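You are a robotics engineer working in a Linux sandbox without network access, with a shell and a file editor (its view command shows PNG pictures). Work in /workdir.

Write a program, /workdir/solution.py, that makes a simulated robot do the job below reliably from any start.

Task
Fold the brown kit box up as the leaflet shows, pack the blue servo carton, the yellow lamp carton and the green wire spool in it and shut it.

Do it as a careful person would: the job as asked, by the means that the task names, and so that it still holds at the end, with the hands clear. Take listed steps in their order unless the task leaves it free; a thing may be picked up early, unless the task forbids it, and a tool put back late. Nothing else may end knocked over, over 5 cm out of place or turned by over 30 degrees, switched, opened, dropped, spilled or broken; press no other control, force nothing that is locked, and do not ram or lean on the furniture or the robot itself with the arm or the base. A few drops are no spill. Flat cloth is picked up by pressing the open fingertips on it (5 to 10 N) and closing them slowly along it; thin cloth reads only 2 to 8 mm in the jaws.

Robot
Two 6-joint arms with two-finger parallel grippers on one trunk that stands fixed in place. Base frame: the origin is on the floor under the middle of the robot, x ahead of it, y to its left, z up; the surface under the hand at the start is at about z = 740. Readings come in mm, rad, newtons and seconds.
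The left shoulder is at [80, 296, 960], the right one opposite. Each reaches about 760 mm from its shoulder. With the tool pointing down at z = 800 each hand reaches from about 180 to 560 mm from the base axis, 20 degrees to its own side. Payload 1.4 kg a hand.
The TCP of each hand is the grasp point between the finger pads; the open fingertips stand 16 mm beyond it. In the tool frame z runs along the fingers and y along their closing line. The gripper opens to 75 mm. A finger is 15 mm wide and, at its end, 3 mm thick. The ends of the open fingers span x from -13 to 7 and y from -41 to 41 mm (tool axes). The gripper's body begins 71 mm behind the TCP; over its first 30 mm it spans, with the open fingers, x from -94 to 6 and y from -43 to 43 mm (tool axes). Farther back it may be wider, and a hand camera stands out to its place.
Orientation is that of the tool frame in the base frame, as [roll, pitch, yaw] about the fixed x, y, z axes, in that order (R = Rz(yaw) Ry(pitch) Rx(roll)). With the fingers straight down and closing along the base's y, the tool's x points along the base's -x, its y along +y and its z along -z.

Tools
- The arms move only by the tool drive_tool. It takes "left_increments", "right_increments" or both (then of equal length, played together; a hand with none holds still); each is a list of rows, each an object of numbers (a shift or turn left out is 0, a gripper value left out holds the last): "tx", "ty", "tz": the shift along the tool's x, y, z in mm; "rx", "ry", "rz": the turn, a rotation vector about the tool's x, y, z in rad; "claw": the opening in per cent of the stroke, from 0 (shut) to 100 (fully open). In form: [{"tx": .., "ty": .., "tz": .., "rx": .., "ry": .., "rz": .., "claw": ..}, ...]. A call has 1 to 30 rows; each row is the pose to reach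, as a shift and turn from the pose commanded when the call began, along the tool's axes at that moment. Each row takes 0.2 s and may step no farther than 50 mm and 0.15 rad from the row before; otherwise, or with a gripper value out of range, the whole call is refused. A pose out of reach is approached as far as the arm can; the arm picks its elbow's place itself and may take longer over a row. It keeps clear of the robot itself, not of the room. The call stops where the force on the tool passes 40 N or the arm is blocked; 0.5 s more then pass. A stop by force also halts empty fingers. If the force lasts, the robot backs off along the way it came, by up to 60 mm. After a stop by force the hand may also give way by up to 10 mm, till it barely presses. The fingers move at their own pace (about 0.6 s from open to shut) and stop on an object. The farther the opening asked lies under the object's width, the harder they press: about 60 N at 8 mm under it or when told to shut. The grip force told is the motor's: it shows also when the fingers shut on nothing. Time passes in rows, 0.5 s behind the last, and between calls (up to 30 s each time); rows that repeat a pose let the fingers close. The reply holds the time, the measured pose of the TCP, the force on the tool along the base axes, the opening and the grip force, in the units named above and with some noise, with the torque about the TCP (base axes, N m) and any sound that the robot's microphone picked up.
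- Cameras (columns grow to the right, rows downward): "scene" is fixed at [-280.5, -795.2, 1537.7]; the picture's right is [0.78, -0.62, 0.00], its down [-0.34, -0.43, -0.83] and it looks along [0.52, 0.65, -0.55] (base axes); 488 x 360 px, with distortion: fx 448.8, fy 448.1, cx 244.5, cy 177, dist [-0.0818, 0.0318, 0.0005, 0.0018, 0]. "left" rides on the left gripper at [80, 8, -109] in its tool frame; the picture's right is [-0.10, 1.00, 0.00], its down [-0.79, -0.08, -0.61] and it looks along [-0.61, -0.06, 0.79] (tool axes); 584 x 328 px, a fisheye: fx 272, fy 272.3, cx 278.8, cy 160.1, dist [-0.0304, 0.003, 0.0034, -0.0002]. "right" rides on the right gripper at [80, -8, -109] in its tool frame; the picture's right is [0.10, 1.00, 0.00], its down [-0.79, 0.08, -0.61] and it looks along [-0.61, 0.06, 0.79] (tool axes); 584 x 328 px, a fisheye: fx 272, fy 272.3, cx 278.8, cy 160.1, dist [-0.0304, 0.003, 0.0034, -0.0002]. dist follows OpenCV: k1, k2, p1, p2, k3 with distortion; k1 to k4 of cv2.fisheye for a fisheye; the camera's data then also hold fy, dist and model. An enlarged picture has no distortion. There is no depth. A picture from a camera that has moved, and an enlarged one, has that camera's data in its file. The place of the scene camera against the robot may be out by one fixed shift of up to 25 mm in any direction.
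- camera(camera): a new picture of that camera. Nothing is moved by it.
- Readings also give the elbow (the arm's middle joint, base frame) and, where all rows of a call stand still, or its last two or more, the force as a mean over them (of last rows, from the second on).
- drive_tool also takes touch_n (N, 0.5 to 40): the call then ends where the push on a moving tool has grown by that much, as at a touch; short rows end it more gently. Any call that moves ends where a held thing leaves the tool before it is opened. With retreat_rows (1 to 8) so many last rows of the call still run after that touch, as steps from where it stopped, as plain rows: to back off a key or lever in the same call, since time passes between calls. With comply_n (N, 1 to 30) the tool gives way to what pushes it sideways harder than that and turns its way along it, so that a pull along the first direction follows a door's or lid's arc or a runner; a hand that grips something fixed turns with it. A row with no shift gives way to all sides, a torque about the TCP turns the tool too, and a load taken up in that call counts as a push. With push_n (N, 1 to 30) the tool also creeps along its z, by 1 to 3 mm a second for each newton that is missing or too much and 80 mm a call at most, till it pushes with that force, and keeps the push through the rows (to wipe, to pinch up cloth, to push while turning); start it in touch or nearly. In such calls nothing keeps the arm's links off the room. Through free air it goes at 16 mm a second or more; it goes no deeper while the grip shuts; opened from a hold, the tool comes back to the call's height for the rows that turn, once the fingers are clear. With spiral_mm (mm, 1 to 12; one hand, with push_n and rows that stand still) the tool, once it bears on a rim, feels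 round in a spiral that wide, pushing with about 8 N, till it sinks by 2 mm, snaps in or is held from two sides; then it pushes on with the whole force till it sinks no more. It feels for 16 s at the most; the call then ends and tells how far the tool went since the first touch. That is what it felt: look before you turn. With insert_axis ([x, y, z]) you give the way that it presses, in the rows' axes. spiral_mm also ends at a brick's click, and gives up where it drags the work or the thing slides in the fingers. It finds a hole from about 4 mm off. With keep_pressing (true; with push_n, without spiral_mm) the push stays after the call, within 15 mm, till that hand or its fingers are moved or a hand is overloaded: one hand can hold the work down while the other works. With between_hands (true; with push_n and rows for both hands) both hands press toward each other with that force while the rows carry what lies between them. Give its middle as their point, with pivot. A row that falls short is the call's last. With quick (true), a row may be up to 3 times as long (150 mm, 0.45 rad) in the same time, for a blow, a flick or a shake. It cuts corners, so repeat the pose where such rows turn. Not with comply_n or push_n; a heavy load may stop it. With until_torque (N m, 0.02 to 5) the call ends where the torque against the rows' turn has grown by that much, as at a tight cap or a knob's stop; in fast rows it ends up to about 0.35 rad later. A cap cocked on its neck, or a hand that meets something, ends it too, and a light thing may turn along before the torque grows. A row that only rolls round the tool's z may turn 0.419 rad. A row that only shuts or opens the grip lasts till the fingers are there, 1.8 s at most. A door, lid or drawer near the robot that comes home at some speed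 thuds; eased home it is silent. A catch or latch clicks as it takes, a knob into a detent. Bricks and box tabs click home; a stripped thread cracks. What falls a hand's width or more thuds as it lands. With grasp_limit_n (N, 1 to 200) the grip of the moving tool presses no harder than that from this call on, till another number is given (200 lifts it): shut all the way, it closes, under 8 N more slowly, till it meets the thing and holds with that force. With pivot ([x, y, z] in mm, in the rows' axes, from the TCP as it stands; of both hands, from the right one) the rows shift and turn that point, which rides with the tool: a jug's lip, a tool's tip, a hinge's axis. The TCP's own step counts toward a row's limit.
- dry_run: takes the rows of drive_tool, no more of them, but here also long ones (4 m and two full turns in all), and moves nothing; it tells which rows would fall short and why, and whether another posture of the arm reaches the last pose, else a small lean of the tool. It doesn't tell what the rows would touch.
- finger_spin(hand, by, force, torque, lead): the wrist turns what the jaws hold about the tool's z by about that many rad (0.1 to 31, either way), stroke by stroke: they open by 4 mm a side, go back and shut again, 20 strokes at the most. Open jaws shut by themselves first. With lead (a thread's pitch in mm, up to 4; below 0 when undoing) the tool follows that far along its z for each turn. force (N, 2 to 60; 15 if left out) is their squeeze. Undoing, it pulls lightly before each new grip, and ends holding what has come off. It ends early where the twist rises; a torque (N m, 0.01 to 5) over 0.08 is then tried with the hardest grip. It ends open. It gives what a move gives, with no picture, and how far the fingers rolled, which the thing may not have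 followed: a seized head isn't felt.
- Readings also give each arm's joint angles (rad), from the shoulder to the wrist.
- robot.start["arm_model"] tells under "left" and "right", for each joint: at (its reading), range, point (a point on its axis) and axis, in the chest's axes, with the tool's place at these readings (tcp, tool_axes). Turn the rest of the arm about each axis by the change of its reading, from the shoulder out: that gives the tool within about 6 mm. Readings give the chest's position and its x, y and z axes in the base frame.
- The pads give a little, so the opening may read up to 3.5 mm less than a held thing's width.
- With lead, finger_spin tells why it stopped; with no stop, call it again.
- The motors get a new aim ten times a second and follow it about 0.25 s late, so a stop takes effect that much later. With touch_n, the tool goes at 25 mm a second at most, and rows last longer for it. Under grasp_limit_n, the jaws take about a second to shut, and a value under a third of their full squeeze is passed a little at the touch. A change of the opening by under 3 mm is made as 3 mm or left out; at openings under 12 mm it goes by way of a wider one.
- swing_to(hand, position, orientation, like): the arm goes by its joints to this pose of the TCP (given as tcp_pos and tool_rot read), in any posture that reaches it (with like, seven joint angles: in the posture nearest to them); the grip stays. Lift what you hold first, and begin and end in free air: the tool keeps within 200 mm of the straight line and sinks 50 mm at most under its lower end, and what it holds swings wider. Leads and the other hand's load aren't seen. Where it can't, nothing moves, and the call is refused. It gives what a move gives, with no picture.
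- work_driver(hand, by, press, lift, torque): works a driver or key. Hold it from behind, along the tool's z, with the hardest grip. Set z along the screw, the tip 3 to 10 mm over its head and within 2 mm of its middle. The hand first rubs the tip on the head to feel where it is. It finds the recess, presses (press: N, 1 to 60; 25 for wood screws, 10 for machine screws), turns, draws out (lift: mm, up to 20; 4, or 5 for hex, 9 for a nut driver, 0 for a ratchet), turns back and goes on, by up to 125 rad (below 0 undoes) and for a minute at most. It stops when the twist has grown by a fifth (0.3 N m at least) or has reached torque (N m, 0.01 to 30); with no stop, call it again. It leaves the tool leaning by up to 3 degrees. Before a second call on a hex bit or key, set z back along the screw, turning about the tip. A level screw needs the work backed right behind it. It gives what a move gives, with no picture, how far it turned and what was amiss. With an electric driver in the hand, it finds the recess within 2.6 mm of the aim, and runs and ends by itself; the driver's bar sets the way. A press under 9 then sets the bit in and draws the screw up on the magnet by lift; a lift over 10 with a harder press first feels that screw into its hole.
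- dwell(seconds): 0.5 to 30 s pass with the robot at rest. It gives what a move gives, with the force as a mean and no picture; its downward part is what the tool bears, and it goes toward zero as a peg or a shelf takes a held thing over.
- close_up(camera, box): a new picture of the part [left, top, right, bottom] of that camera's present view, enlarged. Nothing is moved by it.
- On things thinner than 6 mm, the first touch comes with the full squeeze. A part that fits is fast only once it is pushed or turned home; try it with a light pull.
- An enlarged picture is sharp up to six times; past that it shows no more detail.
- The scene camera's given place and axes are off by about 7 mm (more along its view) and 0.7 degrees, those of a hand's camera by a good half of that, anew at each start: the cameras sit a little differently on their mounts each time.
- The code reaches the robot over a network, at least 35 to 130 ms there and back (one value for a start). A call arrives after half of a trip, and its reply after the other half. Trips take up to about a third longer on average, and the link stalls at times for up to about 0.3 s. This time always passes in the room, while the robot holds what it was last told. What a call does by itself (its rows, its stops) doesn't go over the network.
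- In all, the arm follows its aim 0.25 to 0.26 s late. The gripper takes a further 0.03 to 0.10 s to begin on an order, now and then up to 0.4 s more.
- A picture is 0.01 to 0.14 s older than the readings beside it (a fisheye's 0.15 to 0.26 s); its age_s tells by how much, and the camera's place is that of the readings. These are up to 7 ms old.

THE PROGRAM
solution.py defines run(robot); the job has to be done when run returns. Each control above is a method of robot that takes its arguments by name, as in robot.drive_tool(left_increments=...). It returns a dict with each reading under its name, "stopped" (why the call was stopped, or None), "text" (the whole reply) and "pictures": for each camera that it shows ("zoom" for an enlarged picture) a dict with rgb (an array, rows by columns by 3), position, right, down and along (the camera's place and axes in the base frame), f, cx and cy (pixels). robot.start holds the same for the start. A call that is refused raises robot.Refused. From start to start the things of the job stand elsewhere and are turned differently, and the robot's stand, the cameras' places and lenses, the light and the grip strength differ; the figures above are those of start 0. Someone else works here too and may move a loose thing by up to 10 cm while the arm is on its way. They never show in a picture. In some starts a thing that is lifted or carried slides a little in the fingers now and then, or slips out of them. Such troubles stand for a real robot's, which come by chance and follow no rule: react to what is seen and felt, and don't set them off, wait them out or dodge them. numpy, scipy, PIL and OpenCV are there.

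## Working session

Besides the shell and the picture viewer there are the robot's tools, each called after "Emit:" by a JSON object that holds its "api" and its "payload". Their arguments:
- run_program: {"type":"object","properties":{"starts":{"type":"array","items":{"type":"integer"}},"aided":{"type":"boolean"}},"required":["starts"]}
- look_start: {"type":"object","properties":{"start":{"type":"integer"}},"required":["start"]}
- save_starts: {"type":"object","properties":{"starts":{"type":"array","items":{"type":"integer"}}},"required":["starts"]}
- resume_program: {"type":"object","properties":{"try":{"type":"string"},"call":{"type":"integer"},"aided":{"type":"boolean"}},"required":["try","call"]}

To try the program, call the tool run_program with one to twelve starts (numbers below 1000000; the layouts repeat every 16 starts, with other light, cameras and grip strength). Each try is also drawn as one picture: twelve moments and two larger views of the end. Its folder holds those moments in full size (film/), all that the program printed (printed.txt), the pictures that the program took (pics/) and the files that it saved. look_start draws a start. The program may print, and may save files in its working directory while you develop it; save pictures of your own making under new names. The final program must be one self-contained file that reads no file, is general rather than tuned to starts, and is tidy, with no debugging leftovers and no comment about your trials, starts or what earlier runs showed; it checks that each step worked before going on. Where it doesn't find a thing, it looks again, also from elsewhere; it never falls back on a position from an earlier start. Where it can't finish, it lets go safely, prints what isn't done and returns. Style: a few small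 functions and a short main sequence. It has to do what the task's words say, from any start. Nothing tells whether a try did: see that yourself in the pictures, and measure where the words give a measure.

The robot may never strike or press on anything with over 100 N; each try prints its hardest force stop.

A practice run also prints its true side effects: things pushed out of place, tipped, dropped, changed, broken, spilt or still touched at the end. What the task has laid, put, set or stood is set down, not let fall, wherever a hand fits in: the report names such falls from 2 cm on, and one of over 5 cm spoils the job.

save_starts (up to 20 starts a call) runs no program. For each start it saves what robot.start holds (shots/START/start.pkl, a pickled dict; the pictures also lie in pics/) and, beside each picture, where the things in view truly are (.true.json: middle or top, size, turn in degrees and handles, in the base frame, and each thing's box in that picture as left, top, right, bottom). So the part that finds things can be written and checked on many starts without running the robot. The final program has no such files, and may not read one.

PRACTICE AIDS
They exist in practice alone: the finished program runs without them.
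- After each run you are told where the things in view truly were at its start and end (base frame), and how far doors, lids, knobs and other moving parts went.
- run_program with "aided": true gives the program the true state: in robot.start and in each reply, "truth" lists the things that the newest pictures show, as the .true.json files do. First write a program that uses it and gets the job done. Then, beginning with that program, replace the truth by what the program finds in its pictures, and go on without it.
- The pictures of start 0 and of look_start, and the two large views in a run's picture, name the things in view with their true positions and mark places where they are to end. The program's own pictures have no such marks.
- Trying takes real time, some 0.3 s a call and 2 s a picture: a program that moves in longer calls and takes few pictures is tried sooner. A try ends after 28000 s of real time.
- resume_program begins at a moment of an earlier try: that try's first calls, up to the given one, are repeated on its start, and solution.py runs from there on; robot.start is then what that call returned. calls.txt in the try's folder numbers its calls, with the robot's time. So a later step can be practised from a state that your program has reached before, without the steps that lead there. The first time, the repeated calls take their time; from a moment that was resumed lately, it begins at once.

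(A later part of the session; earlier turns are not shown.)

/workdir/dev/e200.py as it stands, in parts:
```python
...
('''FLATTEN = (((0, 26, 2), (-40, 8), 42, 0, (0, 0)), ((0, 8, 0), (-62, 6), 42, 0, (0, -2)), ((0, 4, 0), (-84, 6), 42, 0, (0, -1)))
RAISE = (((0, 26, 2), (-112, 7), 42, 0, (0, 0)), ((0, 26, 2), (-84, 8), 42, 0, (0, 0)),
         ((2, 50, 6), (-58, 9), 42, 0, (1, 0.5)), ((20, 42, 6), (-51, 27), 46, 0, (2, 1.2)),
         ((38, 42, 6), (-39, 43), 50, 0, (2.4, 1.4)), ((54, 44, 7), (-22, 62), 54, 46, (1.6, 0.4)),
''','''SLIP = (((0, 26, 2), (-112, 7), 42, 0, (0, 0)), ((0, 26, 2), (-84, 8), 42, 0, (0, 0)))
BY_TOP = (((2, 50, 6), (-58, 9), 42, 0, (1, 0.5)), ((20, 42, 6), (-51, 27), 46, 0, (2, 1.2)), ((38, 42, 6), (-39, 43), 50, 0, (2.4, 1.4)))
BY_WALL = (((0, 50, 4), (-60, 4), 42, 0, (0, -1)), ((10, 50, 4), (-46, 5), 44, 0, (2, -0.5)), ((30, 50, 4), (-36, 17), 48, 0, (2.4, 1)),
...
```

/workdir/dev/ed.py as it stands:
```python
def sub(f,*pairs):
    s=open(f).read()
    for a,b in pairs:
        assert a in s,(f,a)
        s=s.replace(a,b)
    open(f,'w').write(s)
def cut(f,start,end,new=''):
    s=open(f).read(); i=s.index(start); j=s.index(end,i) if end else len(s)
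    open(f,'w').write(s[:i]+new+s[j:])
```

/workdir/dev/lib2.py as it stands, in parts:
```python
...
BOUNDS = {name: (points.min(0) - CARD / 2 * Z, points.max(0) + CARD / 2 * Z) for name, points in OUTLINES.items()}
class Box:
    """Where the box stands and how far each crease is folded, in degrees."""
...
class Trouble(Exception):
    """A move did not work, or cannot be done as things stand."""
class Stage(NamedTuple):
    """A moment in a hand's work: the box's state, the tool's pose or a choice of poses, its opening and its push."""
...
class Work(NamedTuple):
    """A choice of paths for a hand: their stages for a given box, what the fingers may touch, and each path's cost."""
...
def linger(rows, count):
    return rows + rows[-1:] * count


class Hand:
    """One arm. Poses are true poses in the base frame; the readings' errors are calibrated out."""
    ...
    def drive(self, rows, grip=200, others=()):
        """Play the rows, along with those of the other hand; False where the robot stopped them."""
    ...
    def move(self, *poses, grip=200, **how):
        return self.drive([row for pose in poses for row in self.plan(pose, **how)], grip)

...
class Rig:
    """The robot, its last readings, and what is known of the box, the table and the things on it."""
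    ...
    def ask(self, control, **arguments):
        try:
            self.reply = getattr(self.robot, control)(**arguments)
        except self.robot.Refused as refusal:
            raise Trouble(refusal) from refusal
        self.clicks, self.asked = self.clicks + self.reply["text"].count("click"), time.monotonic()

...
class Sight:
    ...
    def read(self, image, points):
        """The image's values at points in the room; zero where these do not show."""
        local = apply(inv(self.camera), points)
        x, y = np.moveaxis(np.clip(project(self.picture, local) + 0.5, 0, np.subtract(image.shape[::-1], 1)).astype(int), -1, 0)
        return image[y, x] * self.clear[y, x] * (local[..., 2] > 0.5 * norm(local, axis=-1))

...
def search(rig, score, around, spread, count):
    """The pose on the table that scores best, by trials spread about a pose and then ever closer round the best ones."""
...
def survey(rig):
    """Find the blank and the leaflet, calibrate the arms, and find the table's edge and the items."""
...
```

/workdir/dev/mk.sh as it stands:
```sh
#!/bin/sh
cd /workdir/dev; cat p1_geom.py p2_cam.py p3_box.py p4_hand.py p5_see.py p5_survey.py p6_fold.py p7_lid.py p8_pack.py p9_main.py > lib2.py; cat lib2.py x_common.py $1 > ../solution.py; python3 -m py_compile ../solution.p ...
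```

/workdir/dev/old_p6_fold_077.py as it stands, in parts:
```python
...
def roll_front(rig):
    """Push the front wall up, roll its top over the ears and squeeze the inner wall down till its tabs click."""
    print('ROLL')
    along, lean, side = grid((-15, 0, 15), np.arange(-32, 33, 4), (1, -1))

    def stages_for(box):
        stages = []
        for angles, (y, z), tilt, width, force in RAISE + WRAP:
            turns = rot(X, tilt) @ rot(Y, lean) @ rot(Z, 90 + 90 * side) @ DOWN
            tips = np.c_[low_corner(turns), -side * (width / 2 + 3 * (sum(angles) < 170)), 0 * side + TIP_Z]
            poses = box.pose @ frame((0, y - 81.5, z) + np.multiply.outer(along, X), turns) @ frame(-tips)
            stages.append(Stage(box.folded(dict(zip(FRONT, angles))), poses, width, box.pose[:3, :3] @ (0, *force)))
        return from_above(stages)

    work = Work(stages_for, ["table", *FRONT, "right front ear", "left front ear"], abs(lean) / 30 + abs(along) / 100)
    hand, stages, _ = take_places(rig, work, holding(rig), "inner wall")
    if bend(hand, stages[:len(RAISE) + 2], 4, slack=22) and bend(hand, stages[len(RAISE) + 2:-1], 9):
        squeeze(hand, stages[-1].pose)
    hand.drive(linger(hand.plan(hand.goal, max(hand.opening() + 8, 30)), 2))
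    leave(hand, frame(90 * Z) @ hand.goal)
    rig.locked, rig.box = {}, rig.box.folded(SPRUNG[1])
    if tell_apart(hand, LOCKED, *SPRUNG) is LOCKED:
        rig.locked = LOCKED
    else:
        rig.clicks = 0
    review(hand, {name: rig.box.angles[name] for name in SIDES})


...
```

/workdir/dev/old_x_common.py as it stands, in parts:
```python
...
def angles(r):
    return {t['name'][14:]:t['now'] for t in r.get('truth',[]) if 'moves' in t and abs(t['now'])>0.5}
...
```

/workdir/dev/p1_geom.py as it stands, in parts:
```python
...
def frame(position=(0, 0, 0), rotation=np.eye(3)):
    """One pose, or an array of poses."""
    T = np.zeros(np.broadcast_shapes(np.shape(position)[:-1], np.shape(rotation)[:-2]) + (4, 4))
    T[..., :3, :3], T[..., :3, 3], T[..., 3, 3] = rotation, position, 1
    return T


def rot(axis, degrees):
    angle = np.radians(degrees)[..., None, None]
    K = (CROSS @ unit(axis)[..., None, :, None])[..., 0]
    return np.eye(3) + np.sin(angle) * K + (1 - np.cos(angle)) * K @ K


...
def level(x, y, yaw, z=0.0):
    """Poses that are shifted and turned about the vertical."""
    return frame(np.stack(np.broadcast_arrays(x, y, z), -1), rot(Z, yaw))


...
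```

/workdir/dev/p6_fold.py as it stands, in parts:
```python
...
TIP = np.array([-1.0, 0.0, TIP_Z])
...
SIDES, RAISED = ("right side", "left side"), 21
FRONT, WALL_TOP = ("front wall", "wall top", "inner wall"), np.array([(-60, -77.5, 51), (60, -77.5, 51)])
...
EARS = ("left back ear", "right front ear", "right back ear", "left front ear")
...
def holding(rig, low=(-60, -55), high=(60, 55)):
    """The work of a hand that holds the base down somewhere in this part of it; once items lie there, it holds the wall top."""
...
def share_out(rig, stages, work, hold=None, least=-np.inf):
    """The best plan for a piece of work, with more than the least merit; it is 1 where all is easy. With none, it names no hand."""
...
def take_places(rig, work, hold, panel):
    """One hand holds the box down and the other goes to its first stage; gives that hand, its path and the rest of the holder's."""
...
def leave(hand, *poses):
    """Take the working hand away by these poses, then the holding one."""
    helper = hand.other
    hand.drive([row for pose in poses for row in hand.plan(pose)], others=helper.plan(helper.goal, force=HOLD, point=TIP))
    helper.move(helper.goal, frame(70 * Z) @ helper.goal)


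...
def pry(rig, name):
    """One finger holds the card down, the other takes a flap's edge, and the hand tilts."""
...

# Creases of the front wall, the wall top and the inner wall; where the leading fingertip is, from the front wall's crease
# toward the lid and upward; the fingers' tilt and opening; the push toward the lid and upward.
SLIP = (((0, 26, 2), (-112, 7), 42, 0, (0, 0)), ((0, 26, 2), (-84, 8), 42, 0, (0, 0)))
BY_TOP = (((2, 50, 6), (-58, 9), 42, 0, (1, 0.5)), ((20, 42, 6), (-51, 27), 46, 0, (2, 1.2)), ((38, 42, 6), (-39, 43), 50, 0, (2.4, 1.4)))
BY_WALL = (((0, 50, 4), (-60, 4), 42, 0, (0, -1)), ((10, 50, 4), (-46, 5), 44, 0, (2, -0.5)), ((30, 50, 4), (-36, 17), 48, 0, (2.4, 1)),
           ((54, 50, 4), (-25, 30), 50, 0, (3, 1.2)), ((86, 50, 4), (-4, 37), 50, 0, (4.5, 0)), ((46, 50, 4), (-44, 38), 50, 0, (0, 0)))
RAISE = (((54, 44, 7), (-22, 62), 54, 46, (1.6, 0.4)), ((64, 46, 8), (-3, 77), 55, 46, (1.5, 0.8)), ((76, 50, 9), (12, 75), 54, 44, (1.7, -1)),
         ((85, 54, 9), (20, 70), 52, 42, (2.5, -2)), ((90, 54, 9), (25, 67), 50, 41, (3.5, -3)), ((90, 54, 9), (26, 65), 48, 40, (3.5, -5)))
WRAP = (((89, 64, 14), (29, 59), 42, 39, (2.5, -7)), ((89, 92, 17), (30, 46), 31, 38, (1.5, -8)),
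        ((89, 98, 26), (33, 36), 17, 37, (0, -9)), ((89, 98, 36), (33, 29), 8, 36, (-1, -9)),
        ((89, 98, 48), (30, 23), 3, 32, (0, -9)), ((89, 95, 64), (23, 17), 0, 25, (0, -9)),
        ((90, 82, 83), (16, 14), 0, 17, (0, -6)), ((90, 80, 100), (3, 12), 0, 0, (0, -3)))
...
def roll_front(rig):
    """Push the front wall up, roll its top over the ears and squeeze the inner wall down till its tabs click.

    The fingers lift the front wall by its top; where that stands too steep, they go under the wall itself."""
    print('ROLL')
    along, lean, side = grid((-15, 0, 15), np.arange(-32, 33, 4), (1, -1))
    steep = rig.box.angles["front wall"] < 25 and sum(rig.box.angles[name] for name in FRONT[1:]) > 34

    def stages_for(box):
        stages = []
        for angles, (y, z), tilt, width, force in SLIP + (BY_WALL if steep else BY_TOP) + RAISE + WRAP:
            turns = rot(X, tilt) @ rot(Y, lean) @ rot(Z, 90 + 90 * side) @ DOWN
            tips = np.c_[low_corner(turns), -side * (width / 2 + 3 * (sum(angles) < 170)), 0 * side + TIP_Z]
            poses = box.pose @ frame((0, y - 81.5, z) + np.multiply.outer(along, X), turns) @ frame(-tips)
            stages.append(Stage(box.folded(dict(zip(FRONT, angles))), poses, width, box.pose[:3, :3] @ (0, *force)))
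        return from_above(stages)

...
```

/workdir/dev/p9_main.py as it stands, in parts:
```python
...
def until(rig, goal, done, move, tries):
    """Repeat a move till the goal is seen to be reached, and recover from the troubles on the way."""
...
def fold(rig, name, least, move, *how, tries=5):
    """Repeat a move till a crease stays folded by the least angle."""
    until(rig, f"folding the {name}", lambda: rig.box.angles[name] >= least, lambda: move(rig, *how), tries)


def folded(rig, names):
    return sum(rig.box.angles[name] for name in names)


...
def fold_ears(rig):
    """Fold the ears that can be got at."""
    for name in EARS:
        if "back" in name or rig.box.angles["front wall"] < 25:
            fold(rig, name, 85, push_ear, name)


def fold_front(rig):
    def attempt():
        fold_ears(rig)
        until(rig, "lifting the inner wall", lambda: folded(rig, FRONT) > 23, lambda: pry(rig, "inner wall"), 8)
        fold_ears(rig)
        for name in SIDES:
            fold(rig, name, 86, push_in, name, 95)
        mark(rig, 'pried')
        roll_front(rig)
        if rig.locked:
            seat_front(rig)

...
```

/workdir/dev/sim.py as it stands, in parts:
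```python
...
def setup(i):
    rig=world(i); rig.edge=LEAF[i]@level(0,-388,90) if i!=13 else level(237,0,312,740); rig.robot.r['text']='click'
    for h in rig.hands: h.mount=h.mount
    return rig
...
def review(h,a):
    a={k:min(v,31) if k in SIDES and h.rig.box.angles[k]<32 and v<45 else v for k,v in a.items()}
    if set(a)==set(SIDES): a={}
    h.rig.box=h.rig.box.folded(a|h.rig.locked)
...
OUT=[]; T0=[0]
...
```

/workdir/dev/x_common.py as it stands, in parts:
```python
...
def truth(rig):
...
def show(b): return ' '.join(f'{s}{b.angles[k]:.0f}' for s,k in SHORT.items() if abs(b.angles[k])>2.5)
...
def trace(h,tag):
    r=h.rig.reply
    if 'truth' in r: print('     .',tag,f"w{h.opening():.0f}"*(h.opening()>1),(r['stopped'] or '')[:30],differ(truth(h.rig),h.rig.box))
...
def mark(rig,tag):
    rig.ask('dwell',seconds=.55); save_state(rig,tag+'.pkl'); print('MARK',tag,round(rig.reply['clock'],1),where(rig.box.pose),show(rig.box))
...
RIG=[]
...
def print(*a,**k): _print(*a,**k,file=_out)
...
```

```bash
cd /workdir; cat > dev/t99.py <<'E'
import glob,re
for f in sorted(glob.glob('runs/07[3-9]_start*/dev.txt')+glob.glob('runs/080_start*/dev.txt')):
    L=open(f).read().split('\n'); out=[]; 
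    for k,l in enumerate(L):
        if l.startswith('PRY inner'):
            seg=[]
            for m in L[k+1:k+16]:
                if m.startswith(('PRY','PUSH','MARK','ROLL','FORCED')): break
                seg.append(m)
            t=[m for m in seg if 'tilted' in m]; a=[m for m in seg if m.startswith('  along')]
            if t and a:
                w=re.search(r' w(\d+)',t[0]); p=re.search(r'wt(\d+)',t[0]); 
                s=[m for m in seg[seg.index(t[0]):] if 'see' in m and '|' in m]
                e=tr=None
                if s:
                    e=re.search(r'wt(\d+)',s[-1].split('|')[0]); tr=re.search(r'wt(\d+)',s[-1].split('|')[1])
                out.append(f"t{a[0].split()[-1]}w{w and w[1]}p{p and p[1]}>{e[1] if e else '-'}{'/'+tr[1] if tr else ''}")
        elif l.startswith('ROLL'): out.append('R')
        elif l.startswith('MARK front'): out.append('OK')
    if out: print(f[5:-8].replace('_start',':'),' '.join(out).replace('t42',''))
E
python3 dev/t99.py | cut -c1-150
```

```text
074:10 w43p7>3/7 t35w58p39>- t35w54p48>18 w47p59>- R OK
074:14 w54p14>13 w50p54>26/21 R OK
074:17 w53p16>12 t35w52p49>17 w45p58>- R R OK
074:19 w49p43>- w45p55>- R R R R R R
074:23 t35w24p6>1/6 t35w48p32>- t35w48p38>10/15 t21w58p34>14 t21w56p35>15 t28w52p39>14 t28w48p35>15 t28w51p40>- t28w50p38>15 w46p48>-/17 R OK
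074:25 w53p38>13 t35w53p48>- t35w49p53>23 R OK
074:27 t28w49p5>2 w42p7>6 w47p32>-/12 w43p44>21/17 w45p52>34/25 R OK
074:28 w42p6>2/6 w47p37>15 w49p55>28/24 R OK
074:30 w46p12>-/12 w48p45>- w45p56>32/28 R OK
074:8 w48p35>12 w46p51>- R R OK
075:12 w55p39>9 w51p48>- w45p55>- R OK
075:13 w41p50>- w48p66>- R OK
075:16 w37p6>-/6 w49p31>12 w46p42>- w44p51>- R OK
075:18 t21w56p17>-/2 t21w48p15>- t21w59p20>2 t21w60p21>2 t21w59p21>2/5 t21w63p24>5 t21w59p23>4 t21w59p24>-/7 t21w61p25>5 t28w57p32>7 t21w59p28>6/11 t2
075:19 w47p0>- w50p13>-/13 w51p48>-/21 w49p64>28 R OK
075:20 w39p13>13 w51p53>26 R OK
075:21 w40p12>- w42p36>-/14 w43p41>-/19 R OK
075:22 w48p12>10 w53p53>- R OK
075:25 w56p41>11 w48p46>- w49p63>- R OK
075:31 w42p8>- w43p10>12 w52p44>13/18 w51p60>- R OK
076:18 t28w58p25>3 t28w57p31>6 t28w57p35>11 t28w48p33>11 t28w56p36>13 t28w47p34>14 w46p41>16 w45p45>-/18 R OK
076:22 w48p34>14 w51p58>-/26 R OK
076:25 w33p13>11 w47p46>17/21 t35w45p52>20/25 R OK
076:33 t35w54p19>- t35w51p40>- t35w51p49>20 t35w51p58>24 R OK
076:34 w38p9>-/9 w48p39>-/18 w48p44>16 w47p59>28 R OK
076:36 w33p13>12 w46p47>- w44p58>- R R OK
076:39 w31p15>12 w46p48>- t35w49p56>22 R OK
076:40 t35w53p12>- t35w48p37>11 w48p44>-/22 w46p61>- R OK
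076:42 w54p15>12 w50p52>23 R R OK
076:43 w47p3>-/3 w45p4>2 w43p26>- w53p48>- w49p62>32 R OK
076:45 w49p51>- R OK
076:46 w19p12>10 w46p45>- w45p56>- R OK
077:50 w36p9>- w42p16>- w49p52>- R OK
077:51 w54p15>-/15 w51p52>-/23 w44p60>-/31 R OK
077:52 w38pNone>- w31p11>- w49p45>20 w43p54>- R R R
077:53 w49p13>11 w48p42>12/19 w45p53>20/25 R R OK
077:56 w47p7>- w48p38>- w48p52>- w35p89>49 R R R R R R
077:58 w20p4>1 w17p15>13 w47p49>- R OK
077:59 w30pNone>- w37p0>- w42p0>- w40p3>-/3 w33p9>1/9 w43p17>13/17 w47p51>- R OK
077:60 w48p4>1 w29p13>-/13 w50p49>-/22 w44p56>- R OK
077:61 w38p11>10 w55p53>- R OK
077:62 w48p8>3/8 w47p33>- w51p51>24 R OK
079:64 t35w42p11>10 t35w55p44>- t35w52p51>20 t35w48p56>25 R OK
079:65 t35w50p10>- t35w49p38>12 t35w47p40>- t35w49p51>21 w45p58>26 R OK
079:68 w44p0>- w52p36>11 w47p48>- R OK
079:69 w36p6>- w47p35>- w47p49>- R OK
079:70 w54p16>12 w48p53>-/23 w46p69>32 R OK
079:71 w43p6>1/6 w53p44>16 w48p57>23/26 w45p78>36 w10p136>65 R
079:72 w53p39>10/14 w50p46>17 w46p56>- R OK
079:73 w32p14>11 w47p48>24 R OK
079:76 w48p40>-/16 w49p53>- w44p61>28 w33p95>51 R R R R R R
079:77 w50p12>- w46p44>- w46p59>- R OK
079:78 w46p10>-/10 w47p41>-/16 w46p50>16/21 w45p56>21 R R OK
079:79 w48p33>- t35w53p43>- t35w51p51>20 w48p58>- R OK
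080:80 w54p16>15 w54p58>- w47p73>- R
080:82 w55p40>- w46p44>- w47p56>- w44p84>42 w31p101>- R
080:83 w28p11>- w48p42>22 w46p58>- w36p93>47 w18p124>64 R
080:85 w51p14>13 w48p47>24 R
```

```bash
cd /workdir/dev; export OMP_NUM_THREADS=1; cat > e202.py <<'E'
from ed import *
cut('p6_fold.py','SLIP = (','         ((85, 54, 9), (20, 70)','''RAISE = (((0, 26, 2), (-112, 7), 42, 0, (0, 0)), ((0, 26, 2), (-84, 8), 42, 0, (0, 0)),
         ((2, 50, 6), (-58, 9), 42, 0, (1, 0.5)), ((20, 42, 6), (-51, 27), 46, 0, (2, 1.2)),
         ((38, 42, 6), (-39, 43), 50, 0, (2.4, 1.4)), ((54, 44, 7), (-22, 62), 54, 46, (1.6, 0.4)),
         ((64, 46, 8), (-3, 77), 55, 46, (1.5, 0.8)), ((76, 50, 9), (12, 75), 54, 44, (1.7, -1)),
''')
sub('p6_fold.py',('''    """Push the front wall up, roll its top over the ears and squeeze the inner wall down till its tabs click.

    The fingers lift the front wall by its top; where that stands too steep, they go under the wall itself."""''',
'''    """Push the front wall up, roll its top over the ears and squeeze the inner wall down till its tabs click."""'''),
('''    steep = rig.box.angles["front wall"] < 25 and sum(rig.box.angles[name] for name in FRONT[1:]) > 34
''',''),("in SLIP + (BY_WALL if steep else BY_TOP) + RAISE + WRAP:","in RAISE + WRAP:"),
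('''# Creases of the front wall, the wall top''','''def lift_front(rig):
    """Pinch an inner wall that stands too steep to be pushed from below, and lift the front wall by it."""
    print('LIFT')
    length, random, slope = BOUNDS["inner wall"][1][0], rig.random, np.clip(sum(rig.box.angles[name] for name in FRONT), 48, 100)
    tips, lean = random.uniform((length - 24, -20, 0), (length - 19, 20, 0), (600, 3)), random.uniform(-35, 35, 600)
    grips = frame(tips, rot(Z, lean) @ rot(Y, -90) @ rot(Z, random.choice((90, 270), 600))) @ frame(-TIP)

    def stages_for(box):
        def stage(wall, total, force=0, width=0, back=0):
            bent = box.folded(dict(zip(FRONT, (wall, total - wall, 0))))
            return Stage(bent, bent.frame("inner wall") @ grips @ frame(-back * Z), width, force * bent.frame("front wall")[:3, 2])

        lifted = [stage(wall, slope + (95 - slope) * wall / 88, 2 + wall / 40) for wall in (20, 43, 66, 88)]
        return [stage(0, slope, 0, 50, 55), stage(0, slope, 0, 50), *lifted, stage(50, 82, 0, 30), stage(50, 82, 0, 30, 55)]

    work = Work(stages_for, ["table", *FRONT], abs(lean) / 50)
    hand, (around, *lifted, opened, away), _ = take_places(rig, work, holding(rig), "inner wall")
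    hand.drive(hand.plan(around.pose) + hand.plan(around.pose, 15) + hand.plan(around.pose, 0)[-1:] * 3)
    trace(hand, 'pinched')
    if bend(hand, lifted, 4, slack=25):
        rig.ask("dwell", seconds=3)
        hand.move(lifted[-2].pose, opened.pose)
    hand.drive(linger(hand.plan(hand.goal, opened.width), 2))
    leave(hand, hand.goal @ inv(opened.pose) @ away.pose)
    review(hand, {"front wall": 44, "wall top": 32})


# Creases of the front wall, the wall top'''))
sub('p9_main.py',('''lambda: folded(rig, FRONT) > 23, lambda: pry(rig, "inner wall"), 8)
        fold_ears(rig)
        for name in SIDES:
            fold(rig, name, 86, push_in, name, 95)
''','''lambda: folded(rig, FRONT) > 21, lambda: pry(rig, "inner wall"), 8)
        fold_ears(rig)
        for name in SIDES:
            fold(rig, name, 86, push_in, name, 95)
        until(rig, "lifting the front wall", lambda: rig.box.angles["front wall"] > 22 or folded(rig, FRONT[1:]) < 37, lambda: lift_front(rig), 3)
'''))
E
python3 e202.py; grep -n -A12 "^RAISE" p6_fold.py | cut -c1-160; cat > x29.py <<'E'
_init=Rig.__init__
def init(s,robot): _init(s,robot); RIG[:]=[s]
Rig.__init__=init
_plan=Hand.plan; FLOOR=[45]
def plan(s,pose,width=None,*a,**k): return _plan(s,pose,FLOOR[0] if width==45 else width,*a,**k)
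Hand.plan=plan
_bend=bend
def bend(hand,stages,most,*a,**k):
    if most==9: raise Trouble('enough')
    return _bend(hand,stages,most,*a,**k)
def main(robot):
    rig=Rig(robot); survey(rig); mark(rig,'surveyed')
    c=[t['centre'] for t in robot.start['truth'] if t['name']=='brown kit box'][0]
    target=min({(432,-23):33,(414,-106):45,(404,-113):58,(356,-89):22}.items(),key=lambda e:norm(np.subtract(e[0],c[:2])))[1]
    for k in range(8):
        if truth(rig).angles['wall top']>=target: break
        FLOOR[0]=45 if truth(rig).angles['wall top']<33 else 32 if truth(rig).angles['wall top']<43 else 20
        pry(rig,'inner wall')
    print('FORCED',show(rig.box),'| true',show(truth(rig)))
    mark(rig,'steep'); lift_front(rig); print('LIFTED',show(rig.box),'| true',show(truth(rig))); roll_front(rig)
E
./mk.sh x29.py; cat > t98.py <<'E'
from sim import *
for i in (0,2,3,5):
  for wt in (36,62,90):
    OUT.clear(); rig=setup(i); rig.box=rig.box.folded({'wall top':wt}); m=[]
    def arrange(rig,work,hold,*a): m.append(round(float(S.share_out(rig,work.stages_for(rig.box),work,hold).merit),2)); raise Trouble()
    ar=S.arrange; S.arrange=arrange
    for k in range(2):
        try: S.lift_front(rig)
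        except Trouble: pass
        rig.box=Box(level(400,-40,180,740),{**dict.fromkeys(SIDES,90),**dict.fromkeys(EARS,92),'wall top':wt})
    print(i,wt,m); S.arrange=ar
rig=setup(0); rig.box=rig.box.folded({'wall top':50}); S.lift_front(rig); print(OUT)
E
timeout 100 python3 t98.py
```

```text
504:RAISE = (((0, 26, 2), (-112, 7), 42, 0, (0, 0)), ((0, 26, 2), (-84, 8), 42, 0, (0, 0)),
505-         ((2, 50, 6), (-58, 9), 42, 0, (1, 0.5)), ((20, 42, 6), (-51, 27), 46, 0, (2, 1.2)),
506-         ((38, 42, 6), (-39, 43), 50, 0, (2.4, 1.4)), ((54, 44, 7), (-22, 62), 54, 46, (1.6, 0.4)),
507-         ((64, 46, 8), (-3, 77), 55, 46, (1.5, 0.8)), ((76, 50, 9), (12, 75), 54, 44, (1.7, -1)),
508-         ((85, 54, 9), (20, 70), 52, 42, (2.5, -2)), ((90, 54, 9), (25, 67), 50, 41, (3.5, -3)), ((90, 54, 9), (26, 65), 48, 40, (3.5, -5)))
509-WRAP = (((89, 64, 14), (29, 59), 42, 39, (2.5, -7)), ((89, 92, 17), (30, 46), 31, 38, (1.5, -8)),
510-        ((89, 98, 26), (33, 36), 17, 37, (0, -9)), ((89, 98, 36), (33, 29), 8, 36, (-1, -9)),
511-        ((89, 98, 48), (30, 23), 3, 32, (0, -9)), ((89, 95, 64), (23, 17), 0, 25, (0, -9)),
512-        ((90, 82, 83), (16, 14), 0, 17, (0, -6)), ((90, 80, 100), (3, 12), 0, 0, (0, -3)))
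513-
514-
515-def squeeze(hand, pose):
516-    """Pinch the inner wall to the front wall, then ease the grip while pressing down, till the tabs click."""
0 36 [0.74, 0.31]
0 62 [0.74, 0.31]
0 90 [0.74, 0.31]
2 36 [0.39, 0.27]
2 62 [0.56, 0.3]
2 90 [0.53, 0.27]
3 36 [0.06, -0.3]
3 62 [0.06, 0.3]
3 90 [0.06, 0.4]
5 36 [0.44, 0.3]
5 62 [0.3, 0.3]
5 90 [0.44, 0.4]
['LIFT', 'LIFT', 'LIFT', '  plan (432,-23,163) 0.74 left way None', '  hold right [ 35.3 103.9 -53.7] [0.07, -0.1, -0.99]', '  work left [[1.0, 0.05, -0.05], [-0.07, 0.64, -0.76], [21.18, -161.05, 39.1]]']
```

Emit:
{"api": "run_program", "payload": {"starts": [80,83], "aided": true}}

```text
start 80: the program ran to its end; ended at 261 s after 130 calls; force stops 0; side effects: kit box is still touched; kit box inner is still touched; picture: runs/081_start80/film.png
truly, at the start (base frame, mm): brown kit box middle [432.0, -23.0, 741.0], turned 163.0 degrees; blue servo carton middle [386.0, 298.0, 751.0], turned 152.0 degrees; brown kit box inside top [432.0, -25.0, 743.0], turned 163.0 degrees; yellow lamp carton middle [528.0, 266.0, 750.0], turned -165.0 degrees; green wire spool middle [699.0, 191.0, 751.0], turned -28.0 degrees; brown kit box right back ear middle [290.0, -89.0, 741.0], turned to 0.0 degrees (shut 90.0, open 0.0); brown kit box right side middle [322.0, 11.0, 741.0], turned to 0.0 degrees (shut 90.0, open 0.0); brown kit box right lid wing middle [269.0, -192.0, 741.0], turned to 0.0 degrees (shut 90.0, open 0.0); brown kit box back wall middle [400.0, -124.0, 741.0], turned to -0.0 degrees (shut 90.0, open 0.0); brown kit box lid middle [370.0, -220.0, 741.0], turned to 0.0 degrees (shut 90.0, open 0.0); brown kit box right front ear middle [354.0, 114.0, 741.0], turned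 to -0.0 degrees (shut 90.0, open 0.0); brown kit box front wall middle [464.0, 77.0, 741.0], turned to -0.0 degrees (shut 90.0, open 0.0); brown kit box lid flap middle [342.0, -312.0, 741.0], turned to 0.0 degrees (shut 90.0, open 0.0); brown kit box left back ear middle [511.0, -158.0, 741.0], turned to 0.0 degrees (shut 90.0, open 0.0); brown kit box wall top middle [472.0, 104.0, 741.0], turned to -0.0 degrees (shut 90.0, open 0.0); brown kit box inner wall middle [480.0, 129.0, 741.0], turned to 0.0 degrees (shut 90.0, open 0.0)
truly, at the end (base frame, mm): brown kit box middle [425.0, -34.0, 741.0], turned 164.0 degrees; blue servo carton middle [386.0, 298.0, 751.0], turned 152.0 degrees; brown kit box inside top [424.0, -36.0, 743.0], turned 164.0 degrees; yellow lamp carton middle [528.0, 266.0, 750.0], turned -165.0 degrees; green wire spool middle [699.0, 191.0, 751.0], turned -28.0 degrees; brown kit box wall top middle [445.0, 34.0, 790.0], turned to 66.2 degrees (shut 90.0, open 0.0); brown kit box front wall middle [447.0, 41.0, 765.0], turned to 99.0 degrees (shut 90.0, open 0.0); brown kit box inner wall middle [437.0, 8.0, 794.0], turned to 5.7 degrees (shut 90.0, open 0.0); brown kit box back wall middle [395.0, -135.0, 741.0], turned to 0.1 degrees (shut 90.0, open 0.0); brown kit box right side middle [314.0, -2.0, 741.0], turned to 0.1 degrees (shut 90.0, open 0.0); brown kit box right back ear middle [285.0, -103.0, 742.0], turned to 0.8 degrees (shut 90.0, open 0.0); brown kit box left front ear middle [566.0, 37.0, 742.0], turned to 0.4 degrees (shut 90.0, open 0.0); brown kit box right front ear middle [344.0, 102.0, 742.0], turned to 0.3 degrees (shut 90.0, open 0.0); brown kit box left side middle [536.0, -66.0, 742.0], turned to 0.1 degrees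 (shut 90.0, open 0.0); brown kit box left back ear middle [506.0, -167.0, 742.0], turned to 0.8 degrees (shut 90.0, open 0.0); brown kit box lid middle [367.0, -232.0, 742.0], turned to -0.1 degrees (shut 90.0, open 0.0)
truly, parts that move: brown kit box right back ear turns from 90 (shut) to 0 (open) degrees: 0 at the start, 0 to 0.8 on the way, 0.8 at the end; brown kit box right side turns from 90 (shut) to 0 (open) degrees: 0 at the start, 0 to 0.1 on the way, 0.1 at the end; brown kit box right lid wing turns from 90 (shut) to 0 (open) degrees: 0 at the start, 0 to 0 on the way, 0 at the end; brown kit box back wall turns from 90 (shut) to 0 (open) degrees: -0 at the start, -0.1 to 0.9 on the way, 0.1 at the end; brown kit box lid turns from 90 (shut) to 0 (open) degrees: 0 at the start, -0.1 to 0 on the way, -0.1 at the end; brown kit box right front ear turns from 90 (shut) to 0 (open) degrees: -0 at the start, -0 to 0.4 on the way, 0.3 at the end; brown kit box front wall turns from 90 (shut) to 0 (open) degrees: -0 at the start, -0.2 to 99.6 on the way, 99 at the end; brown kit box lid flap turns from 90 (shut) to 0 (open) degrees: 0 at the start, 0 to 0 on the way, 0 at the end

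start 83: the program ran to its end; ended at 315 s after 157 calls; force stops 0; side effects: kit box is still touched; kit box inner is still touched; picture: runs/081_start83/film.png
truly, at the start (base frame, mm): brown kit box middle [404.0, -113.0, 741.0], turned 167.0 degrees; blue servo carton middle [562.0, 172.0, 751.0], turned -151.0 degrees; brown kit box inside top [404.0, -115.0, 743.0], turned 167.0 degrees; yellow lamp carton middle [562.0, 286.0, 750.0], turned 54.0 degrees; green wire spool middle [420.0, 173.0, 751.0], turned -69.0 degrees; brown kit box right side middle [292.0, -87.0, 741.0], turned to 0.0 degrees (shut 90.0, open 0.0); brown kit box right front ear middle [317.0, 18.0, 741.0], turned to -0.0 degrees (shut 90.0, open 0.0); brown kit box right back ear middle [268.0, -189.0, 741.0], turned to 0.0 degrees (shut 90.0, open 0.0); brown kit box front wall middle [429.0, -10.0, 741.0], turned to -0.0 degrees (shut 90.0, open 0.0); brown kit box back wall middle [380.0, -216.0, 741.0], turned to -0.0 degrees (shut 90.0, open 0.0); brown kit box wall top middle [435.0, 16.0, 741.0], turned to -0.0 degrees (shut 90.0, open 0.0); brown kit box inner wall middle [441.0, 43.0, 741.0], turned to 0.0 degrees (shut 90.0, open 0.0); brown kit box left side middle [517.0, -140.0, 741.0], turned to 0.0 degrees (shut 90.0, open 0.0); brown kit box left front ear middle [542.0, -35.0, 741.0], turned to -0.0 degrees (shut 90.0, open 0.0); brown kit box right lid wing middle [254.0, -293.0, 741.0], turned to 0.0 degrees (shut 90.0, open 0.0); brown kit box left back ear middle [493.0, -242.0, 741.0], turned to 0.0 degrees (shut 90.0, open 0.0)
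truly, at the end (base frame, mm): brown kit box middle [387.0, -158.0, 741.0], turned 168.0 degrees; blue servo carton middle [562.0, 172.0, 751.0], turned -151.0 degrees; brown kit box inside top [387.0, -160.0, 743.0], turned 168.0 degrees; yellow lamp carton middle [562.0, 286.0, 750.0], turned 54.0 degrees; green wire spool middle [420.0, 173.0, 751.0], turned -69.0 degrees; brown kit box wall top middle [405.0, -73.0, 788.0], turned to 104.8 degrees (shut 90.0, open 0.0); brown kit box front wall middle [405.0, -74.0, 765.0], turned to 79.4 degrees (shut 90.0, open 0.0); brown kit box inner wall middle [399.0, -99.0, 784.0], turned to 6.1 degrees (shut 90.0, open 0.0); brown kit box back wall middle [366.0, -261.0, 741.0], turned to 0.1 degrees (shut 90.0, open 0.0); brown kit box right front ear middle [296.0, -29.0, 742.0], turned to 0.2 degrees (shut 90.0, open 0.0); brown kit box left side middle [500.0, -181.0, 742.0], turned to 0.1 degrees (shut 90.0, open 0.0); brown kit box right side middle [274.0, -134.0, 742.0], turned to 0.1 degrees (shut 90.0, open 0.0); brown kit box left front ear middle [522.0, -76.0, 742.0], turned to 0.2 degrees (shut 90.0, open 0.0); brown kit box left back ear middle [479.0, -284.0, 742.0], turned to 0.2 degrees (shut 90.0, open 0.0); brown kit box right back ear middle [253.0, -237.0, 742.0], turned to 0.1 degrees (shut 90.0, open 0.0); brown kit box lid middle [345.0, -360.0, 742.0], turned to -0.1 degrees (shut 90.0, open 0.0)
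truly, parts that move: brown kit box right side turns from 90 (shut) to 0 (open) degrees: 0 at the start, 0 to 0.1 on the way, 0.1 at the end; brown kit box right front ear turns from 90 (shut) to 0 (open) degrees: -0 at the start, -0 to 0.3 on the way, 0.2 at the end; brown kit box right back ear turns from 90 (shut) to 0 (open) degrees: 0 at the start, 0 to 0.1 on the way, 0.1 at the end; brown kit box front wall turns from 90 (shut) to 0 (open) degrees: -0 at the start, -0.1 to 82.7 on the way, 79.4 at the end; brown kit box back wall turns from 90 (shut) to 0 (open) degrees: -0 at the start, -0.2 to 0.2 on the way, 0.1 at the end; brown kit box wall top turns from 90 (shut) to 0 (open) degrees: -0 at the start, -0 to 116.9 on the way, 104.8 at the end; brown kit box inner wall turns from 90 (shut) to 0 (open) degrees: 0 at the start, -6 to 11.4 on the way, 6.1 at the end; brown kit box left side turns from 90 (shut) to 0 (open) degrees: 0 at the start, 0 to 0.1 on the way, 0.1 at the end
```

```bash
cd /workdir; for n in 80 83; do echo == $n; sed -n '/^FORCED/,$p' runs/081_start$n/dev.txt | cut -c1-150 | head -50; done
```

```text
== 80
FORCED wt38 | true wt37
MARK steep 180.1 (424,-31,164) wt38
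LIFT
  plan (424,-31,164) 0.41 left way None
    see20 r t190 128/1 (422,-31,164)  | true (425,-34,164)  
  hold right [-5.1 45.5  4.2] [0.15, -0.09, -0.99]
    see21 l t198 121/48 (424,-33,164)  | true (425,-34,164)  | amiss l
  work left [[0.89, 0.31, -0.34], [-0.46, 0.59, -0.66], [25.04, -161.37, 36.89]]
     . pinched w2  wt42 iw3
     . [-0.   0.9  2.3] [0. 0. 0.] lag[1.  0.3 2.4] [ 0.6 -0.4 -0.2] w2  fw16
     . [-0.   2.1  2.2] [ 0.5 -0.3  0.8] lag[-0.8  1.7  2.7] [1.1 0.1 0.3] w2  fw36 wt36
     . [-0.   3.3  1.5] [ 0.7 -0.3  1.3] lag[ 0.5 -0.3  1.2] [ 1.1 -0.2 -0.1] w2  fw65 wt22 iw-3
     . [-0.   4.2  0.1] [ 0.9 -0.4  1.7] lag[0.4 1.4 1.7] [ 1.2 -0.  -0.3] w2  fw85 wt16 iw-5
    see22 l t222 191/39 (422,-32,164)  | true (425,-34,164)  | amiss l
LIFTED fw45 wt34 | true fw46 wt35
ROLL
  plan (422,-32,164) 0.26 left way None
    see23 r t234 121/6 (423,-31,164)  | true (425,-34,164)  | amiss fw
  hold right [17.2 37.9  7.6] [0.17, -0.3, -0.94]
    see24 l t242 95/22 (425,-36,164)  | true (425,-34,164)  | amiss l
  work left [[1.0, 0.05, -0.05], [-0.07, 0.67, -0.74], [-4.87, -206.69, 27.16]]
     . [0. 0. 0.] [0. 0. 0.] lag[-0.6 -1.7 -0.3] [0. 0. 0.]   
     . [0. 0. 0.] [-0.  -0.2  0. ] lag[-2.  -1.1  0.9] [-0.2 -0.2  0. ]   
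     . [0. 0. 0.] [-0.2 -0.3  0.1] lag[1.3 1.3 1.1] [ 0.6  0.3 -0. ]   
     . [-0.   1.   0.5] [-0.  -0.2  0.3] lag[-0.6 -4.6 -3.2] [ 0.8 -1.1 -0. ]   
     . [-0.   2.   1.2] [-0.1 -0.6  0. ] lag[ 1.3 -7.5 -8.7] [ 0.9 -1.1 -0. ]   
     . [-0.   2.   1.2] [ 0.  -1.2 -0.7] lag[ 1.6 -4.6 -7.4] [ 1.2 -0.9 -0.2]   
     . [-0.   2.4  1.4] [ 0.1 -1.5 -1.3] lag[-3.1 -2.7  1. ] [ 0.8 -1.   0.1]   
     . [-0.   1.6  0.4] [-0.1 -1.9 -1.1] lag[0.7 5.3 3.5] [-0.2  0.4 -0.4] w45  fw61
     . [-0.   1.6  0.4] [-0.1 -1.3 -1. ] lag[-0.6  2.7  4.4] [ 0.8 -0.5 -0.2] w45  fw63
     . [-0.   1.5  0.8] [-0.2 -1.  -0.6] lag[0.5 2.  1.7] [ 0.2 -1.1  0.3] w45  fw74 wt40
     . [-0.   1.7 -1. ] [-0.2 -0.8 -0.5] lag[-0.3  1.9  4. ] [ 0.5 -0.9 -0.1] w45  fw83 wt47
     . [-0.   2.5 -2. ] [-0.1 -0.7 -0.2] lag[-0.  -0.3  1.7] [ 0.5 -1.2 -0. ] w42  fw91 wt50
     . [-0.   3.5 -3. ] [-0.1 -0.9  0. ] lag[-0.6 -3.7  3. ] [ 0.7 -1.1 -0.1] w42  fw99 wt51
     . [-0.   3.5 -5. ] [ 0.1 -1.6  0.6] lag[-0.  -4.2  4.8] [-0.2 -0.3 -0.4] w42  fw100 wt58
     . [-0.   3.5 -5. ] [ 0.5 -2.6  1.5] lag[-1.5 -3.1  3.9] [ 0.  -0.6 -0.2] w42  fw100 wt57
     . [-0.   2.5 -7. ] [ 0.6 -3.2  2.1] lag[-0.6  0.2  2. ] [-0.5 -0.2 -0.2] w39  fw99 wt66 iw6
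TROUBLE enough
MARK end 260.9 (425,-36,164) fw45 wt35 iw3
== 83
FORCED wt60 l-3 | true wt58
MARK steep 241.2 (381,-163,168) wt60 l-3
LIFT
  plan (381,-163,168) 0.11 left way None
    see26 r t246 114/2 (381,-163,168)  | true (387,-158,168)  
  hold right [-48.3  35.5   3.4] [-0.3, -0.17, -0.94]
    see27 l t254 136/45 (379,-165,168)  | true (387,-158,168)  | amiss wt l
  work left [[0.95, 0.16, -0.27], [-0.31, 0.48, -0.82], [19.17, -154.11, 44.0]]
     . pinched w2  
     . [-0.   0.9  2.3] [0. 0. 0.] lag[1.  1.  4.4] [ 0.1 -0.4  0.2] w2  fw14 wt55
     . [-0.   2.1  2.2] [ 0.4 -0.3  1. ] lag[1.  0.7 1.9] [-0.1 -1.   0.2] w2  fw39 wt41
     . [-0.   3.3  1.5] [ 0.7 -0.4  1.4] lag[-0.1  3.6  3.1] [-0.1 -1.3  0.1] w2  fw59 wt33 iw-4
     . [-0.   4.2  0.1] [ 0.8 -0.2  1.8] lag[-0.   4.8  0.9] [ 0.2 -1.1  0. ] w2  fw79 wt23 iw-6
    see28 l t278 194/38 (383,-162,168) wt39 | true (387,-158,168)  
LIFTED fw42 wt39 | true fw42 wt42
ROLL
  plan (383,-162,168) 0.04 left way None
    see29 r t283 140/11 (382,-162,168)  | true (387,-158,168)  | amiss fw
  hold right [ 2.5 41.8  3.4] [-0.01, -0.17, -0.99]
    see30 l t292 76/21 (384,-166,168)  | true (387,-158,168)  | amiss l
  work left [[0.94, 0.23, -0.25], [-0.34, 0.63, -0.7], [-0.17, -207.16, 27.69]]
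     . [0. 0. 0.] [0. 0. 0.] lag[-2.6 -0.1  0.8] [-0. -0. -0.]   iw-2
     . [0. 0. 0.] [-0.2  0.1 -0.1] lag[-1.  -0.7 -0.3] [-0.1  0.8  0. ]   iw-2
     . [0. 0. 0.] [-0.3  0.1 -0.2] lag[1.6 1.1 0.1] [-0.2  0.7 -0. ]   iw-2
     . [-0.   1.   0.5] [-0.2  0.2 -0.1] lag[ 1.4 -4.7 -5.6] [0.5 0.3 0. ]   iw-1
     . [-0.   1.   0.5] [-0.3 -0.2 -0.5] lag[ 1.3 -3.8 -4. ] [ 0.4  0.1 -0. ]   iw-1
     . [-0.   2.   1.2] [-0.2 -0.5 -0.7] lag[ 0.7 -5.9 -6. ] [ 0.7 -0.4  0.2]   iw-1
     . [-0.   2.   1.2] [-0.2 -1.  -1. ] lag[ 1.8 -4.2 -5.2] [ 0.4 -0.1  0.2]   iw-1
     . [0.  2.4 1.4] [-0.2 -1.4 -1.3] lag[-0.6 -2.6 -1.3] [ 0.8 -0.5  0.1]   wt44 iw-1
     . [-0.   1.6  0.4] [-0.1 -1.8 -1.2] lag[-0.9  3.7  5.9] [-0.1  0.1  0.2] w46  fw56 wt54
     . [-0.   1.6  0.4] [-0.1 -1.6 -0.8] lag[0.7 1.8 2.7] [ 0.6 -0.2  0.2] w46  fw56 wt55
     . [-0.   1.5  0.8] [ 0.1 -1.5 -0.5] lag[2.  2.5 1.1] [0.3 0.2 0.3] w46  fw62 wt60
     . [-0.   1.7 -1. ] [ 0.2 -1.2 -0.5] lag[0.6 4.8 4.8] [ 0.9 -0.4  0.2] w43  fw66 wt74
     . [-0.   1.7 -1. ] [ 0.2 -0.7 -0.3] lag[1.  3.9 4.8] [ 1.  -0.7  0.1] w43  fw67 wt74
     . [-0.   2.5 -2. ] [ 0.4 -0.4 -0. ] lag[-0.5  0.8  3.4] [ 1.1 -1.   0.3] w43  fw74 wt77
     . [-0.   3.5 -3. ] [ 0.5 -0.6  0.4] lag[-0.6  2.3  2.9] [ 1.2 -0.7 -0. ] w40  fw80 wt77
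     . [-0.   3.5 -5. ] [ 0.5 -0.4  0.5] lag[-0.8  0.8  4.6] [ 1.2 -0.7  0.1] w40  fw83 wt82
     . [-0.   2.5 -7. ] [ 0.8 -0.8  1.2] lag[-5.6  3.1 11.8] [ 1.3 -0.6  0.1] w40  fw80 wt105 iw6
     . [-0.   2.5 -7. ] [ 1.1 -1.4  2.4] lag[-6.2  3.1 11.6] [ 1.2 -0.4 -0. ] w40  fw79 wt105 iw6
TROUBLE enough
MARK end 314.8 (384,-166,168) fw42 wt40
```

```bash
cd /workdir/dev; python3 clean.py; cp ../solution.py final_082.py; python3 -c "import ast;ast.parse(open('/workdir/solution.py').read())"; grep -n "truth\|open(\|pickle\|trace\|mark(" ../solution.py; pgrep -af "sim.py"
```

```text
unused: ['_', 'run']
undefined: []
2249 lines; longest 150
```

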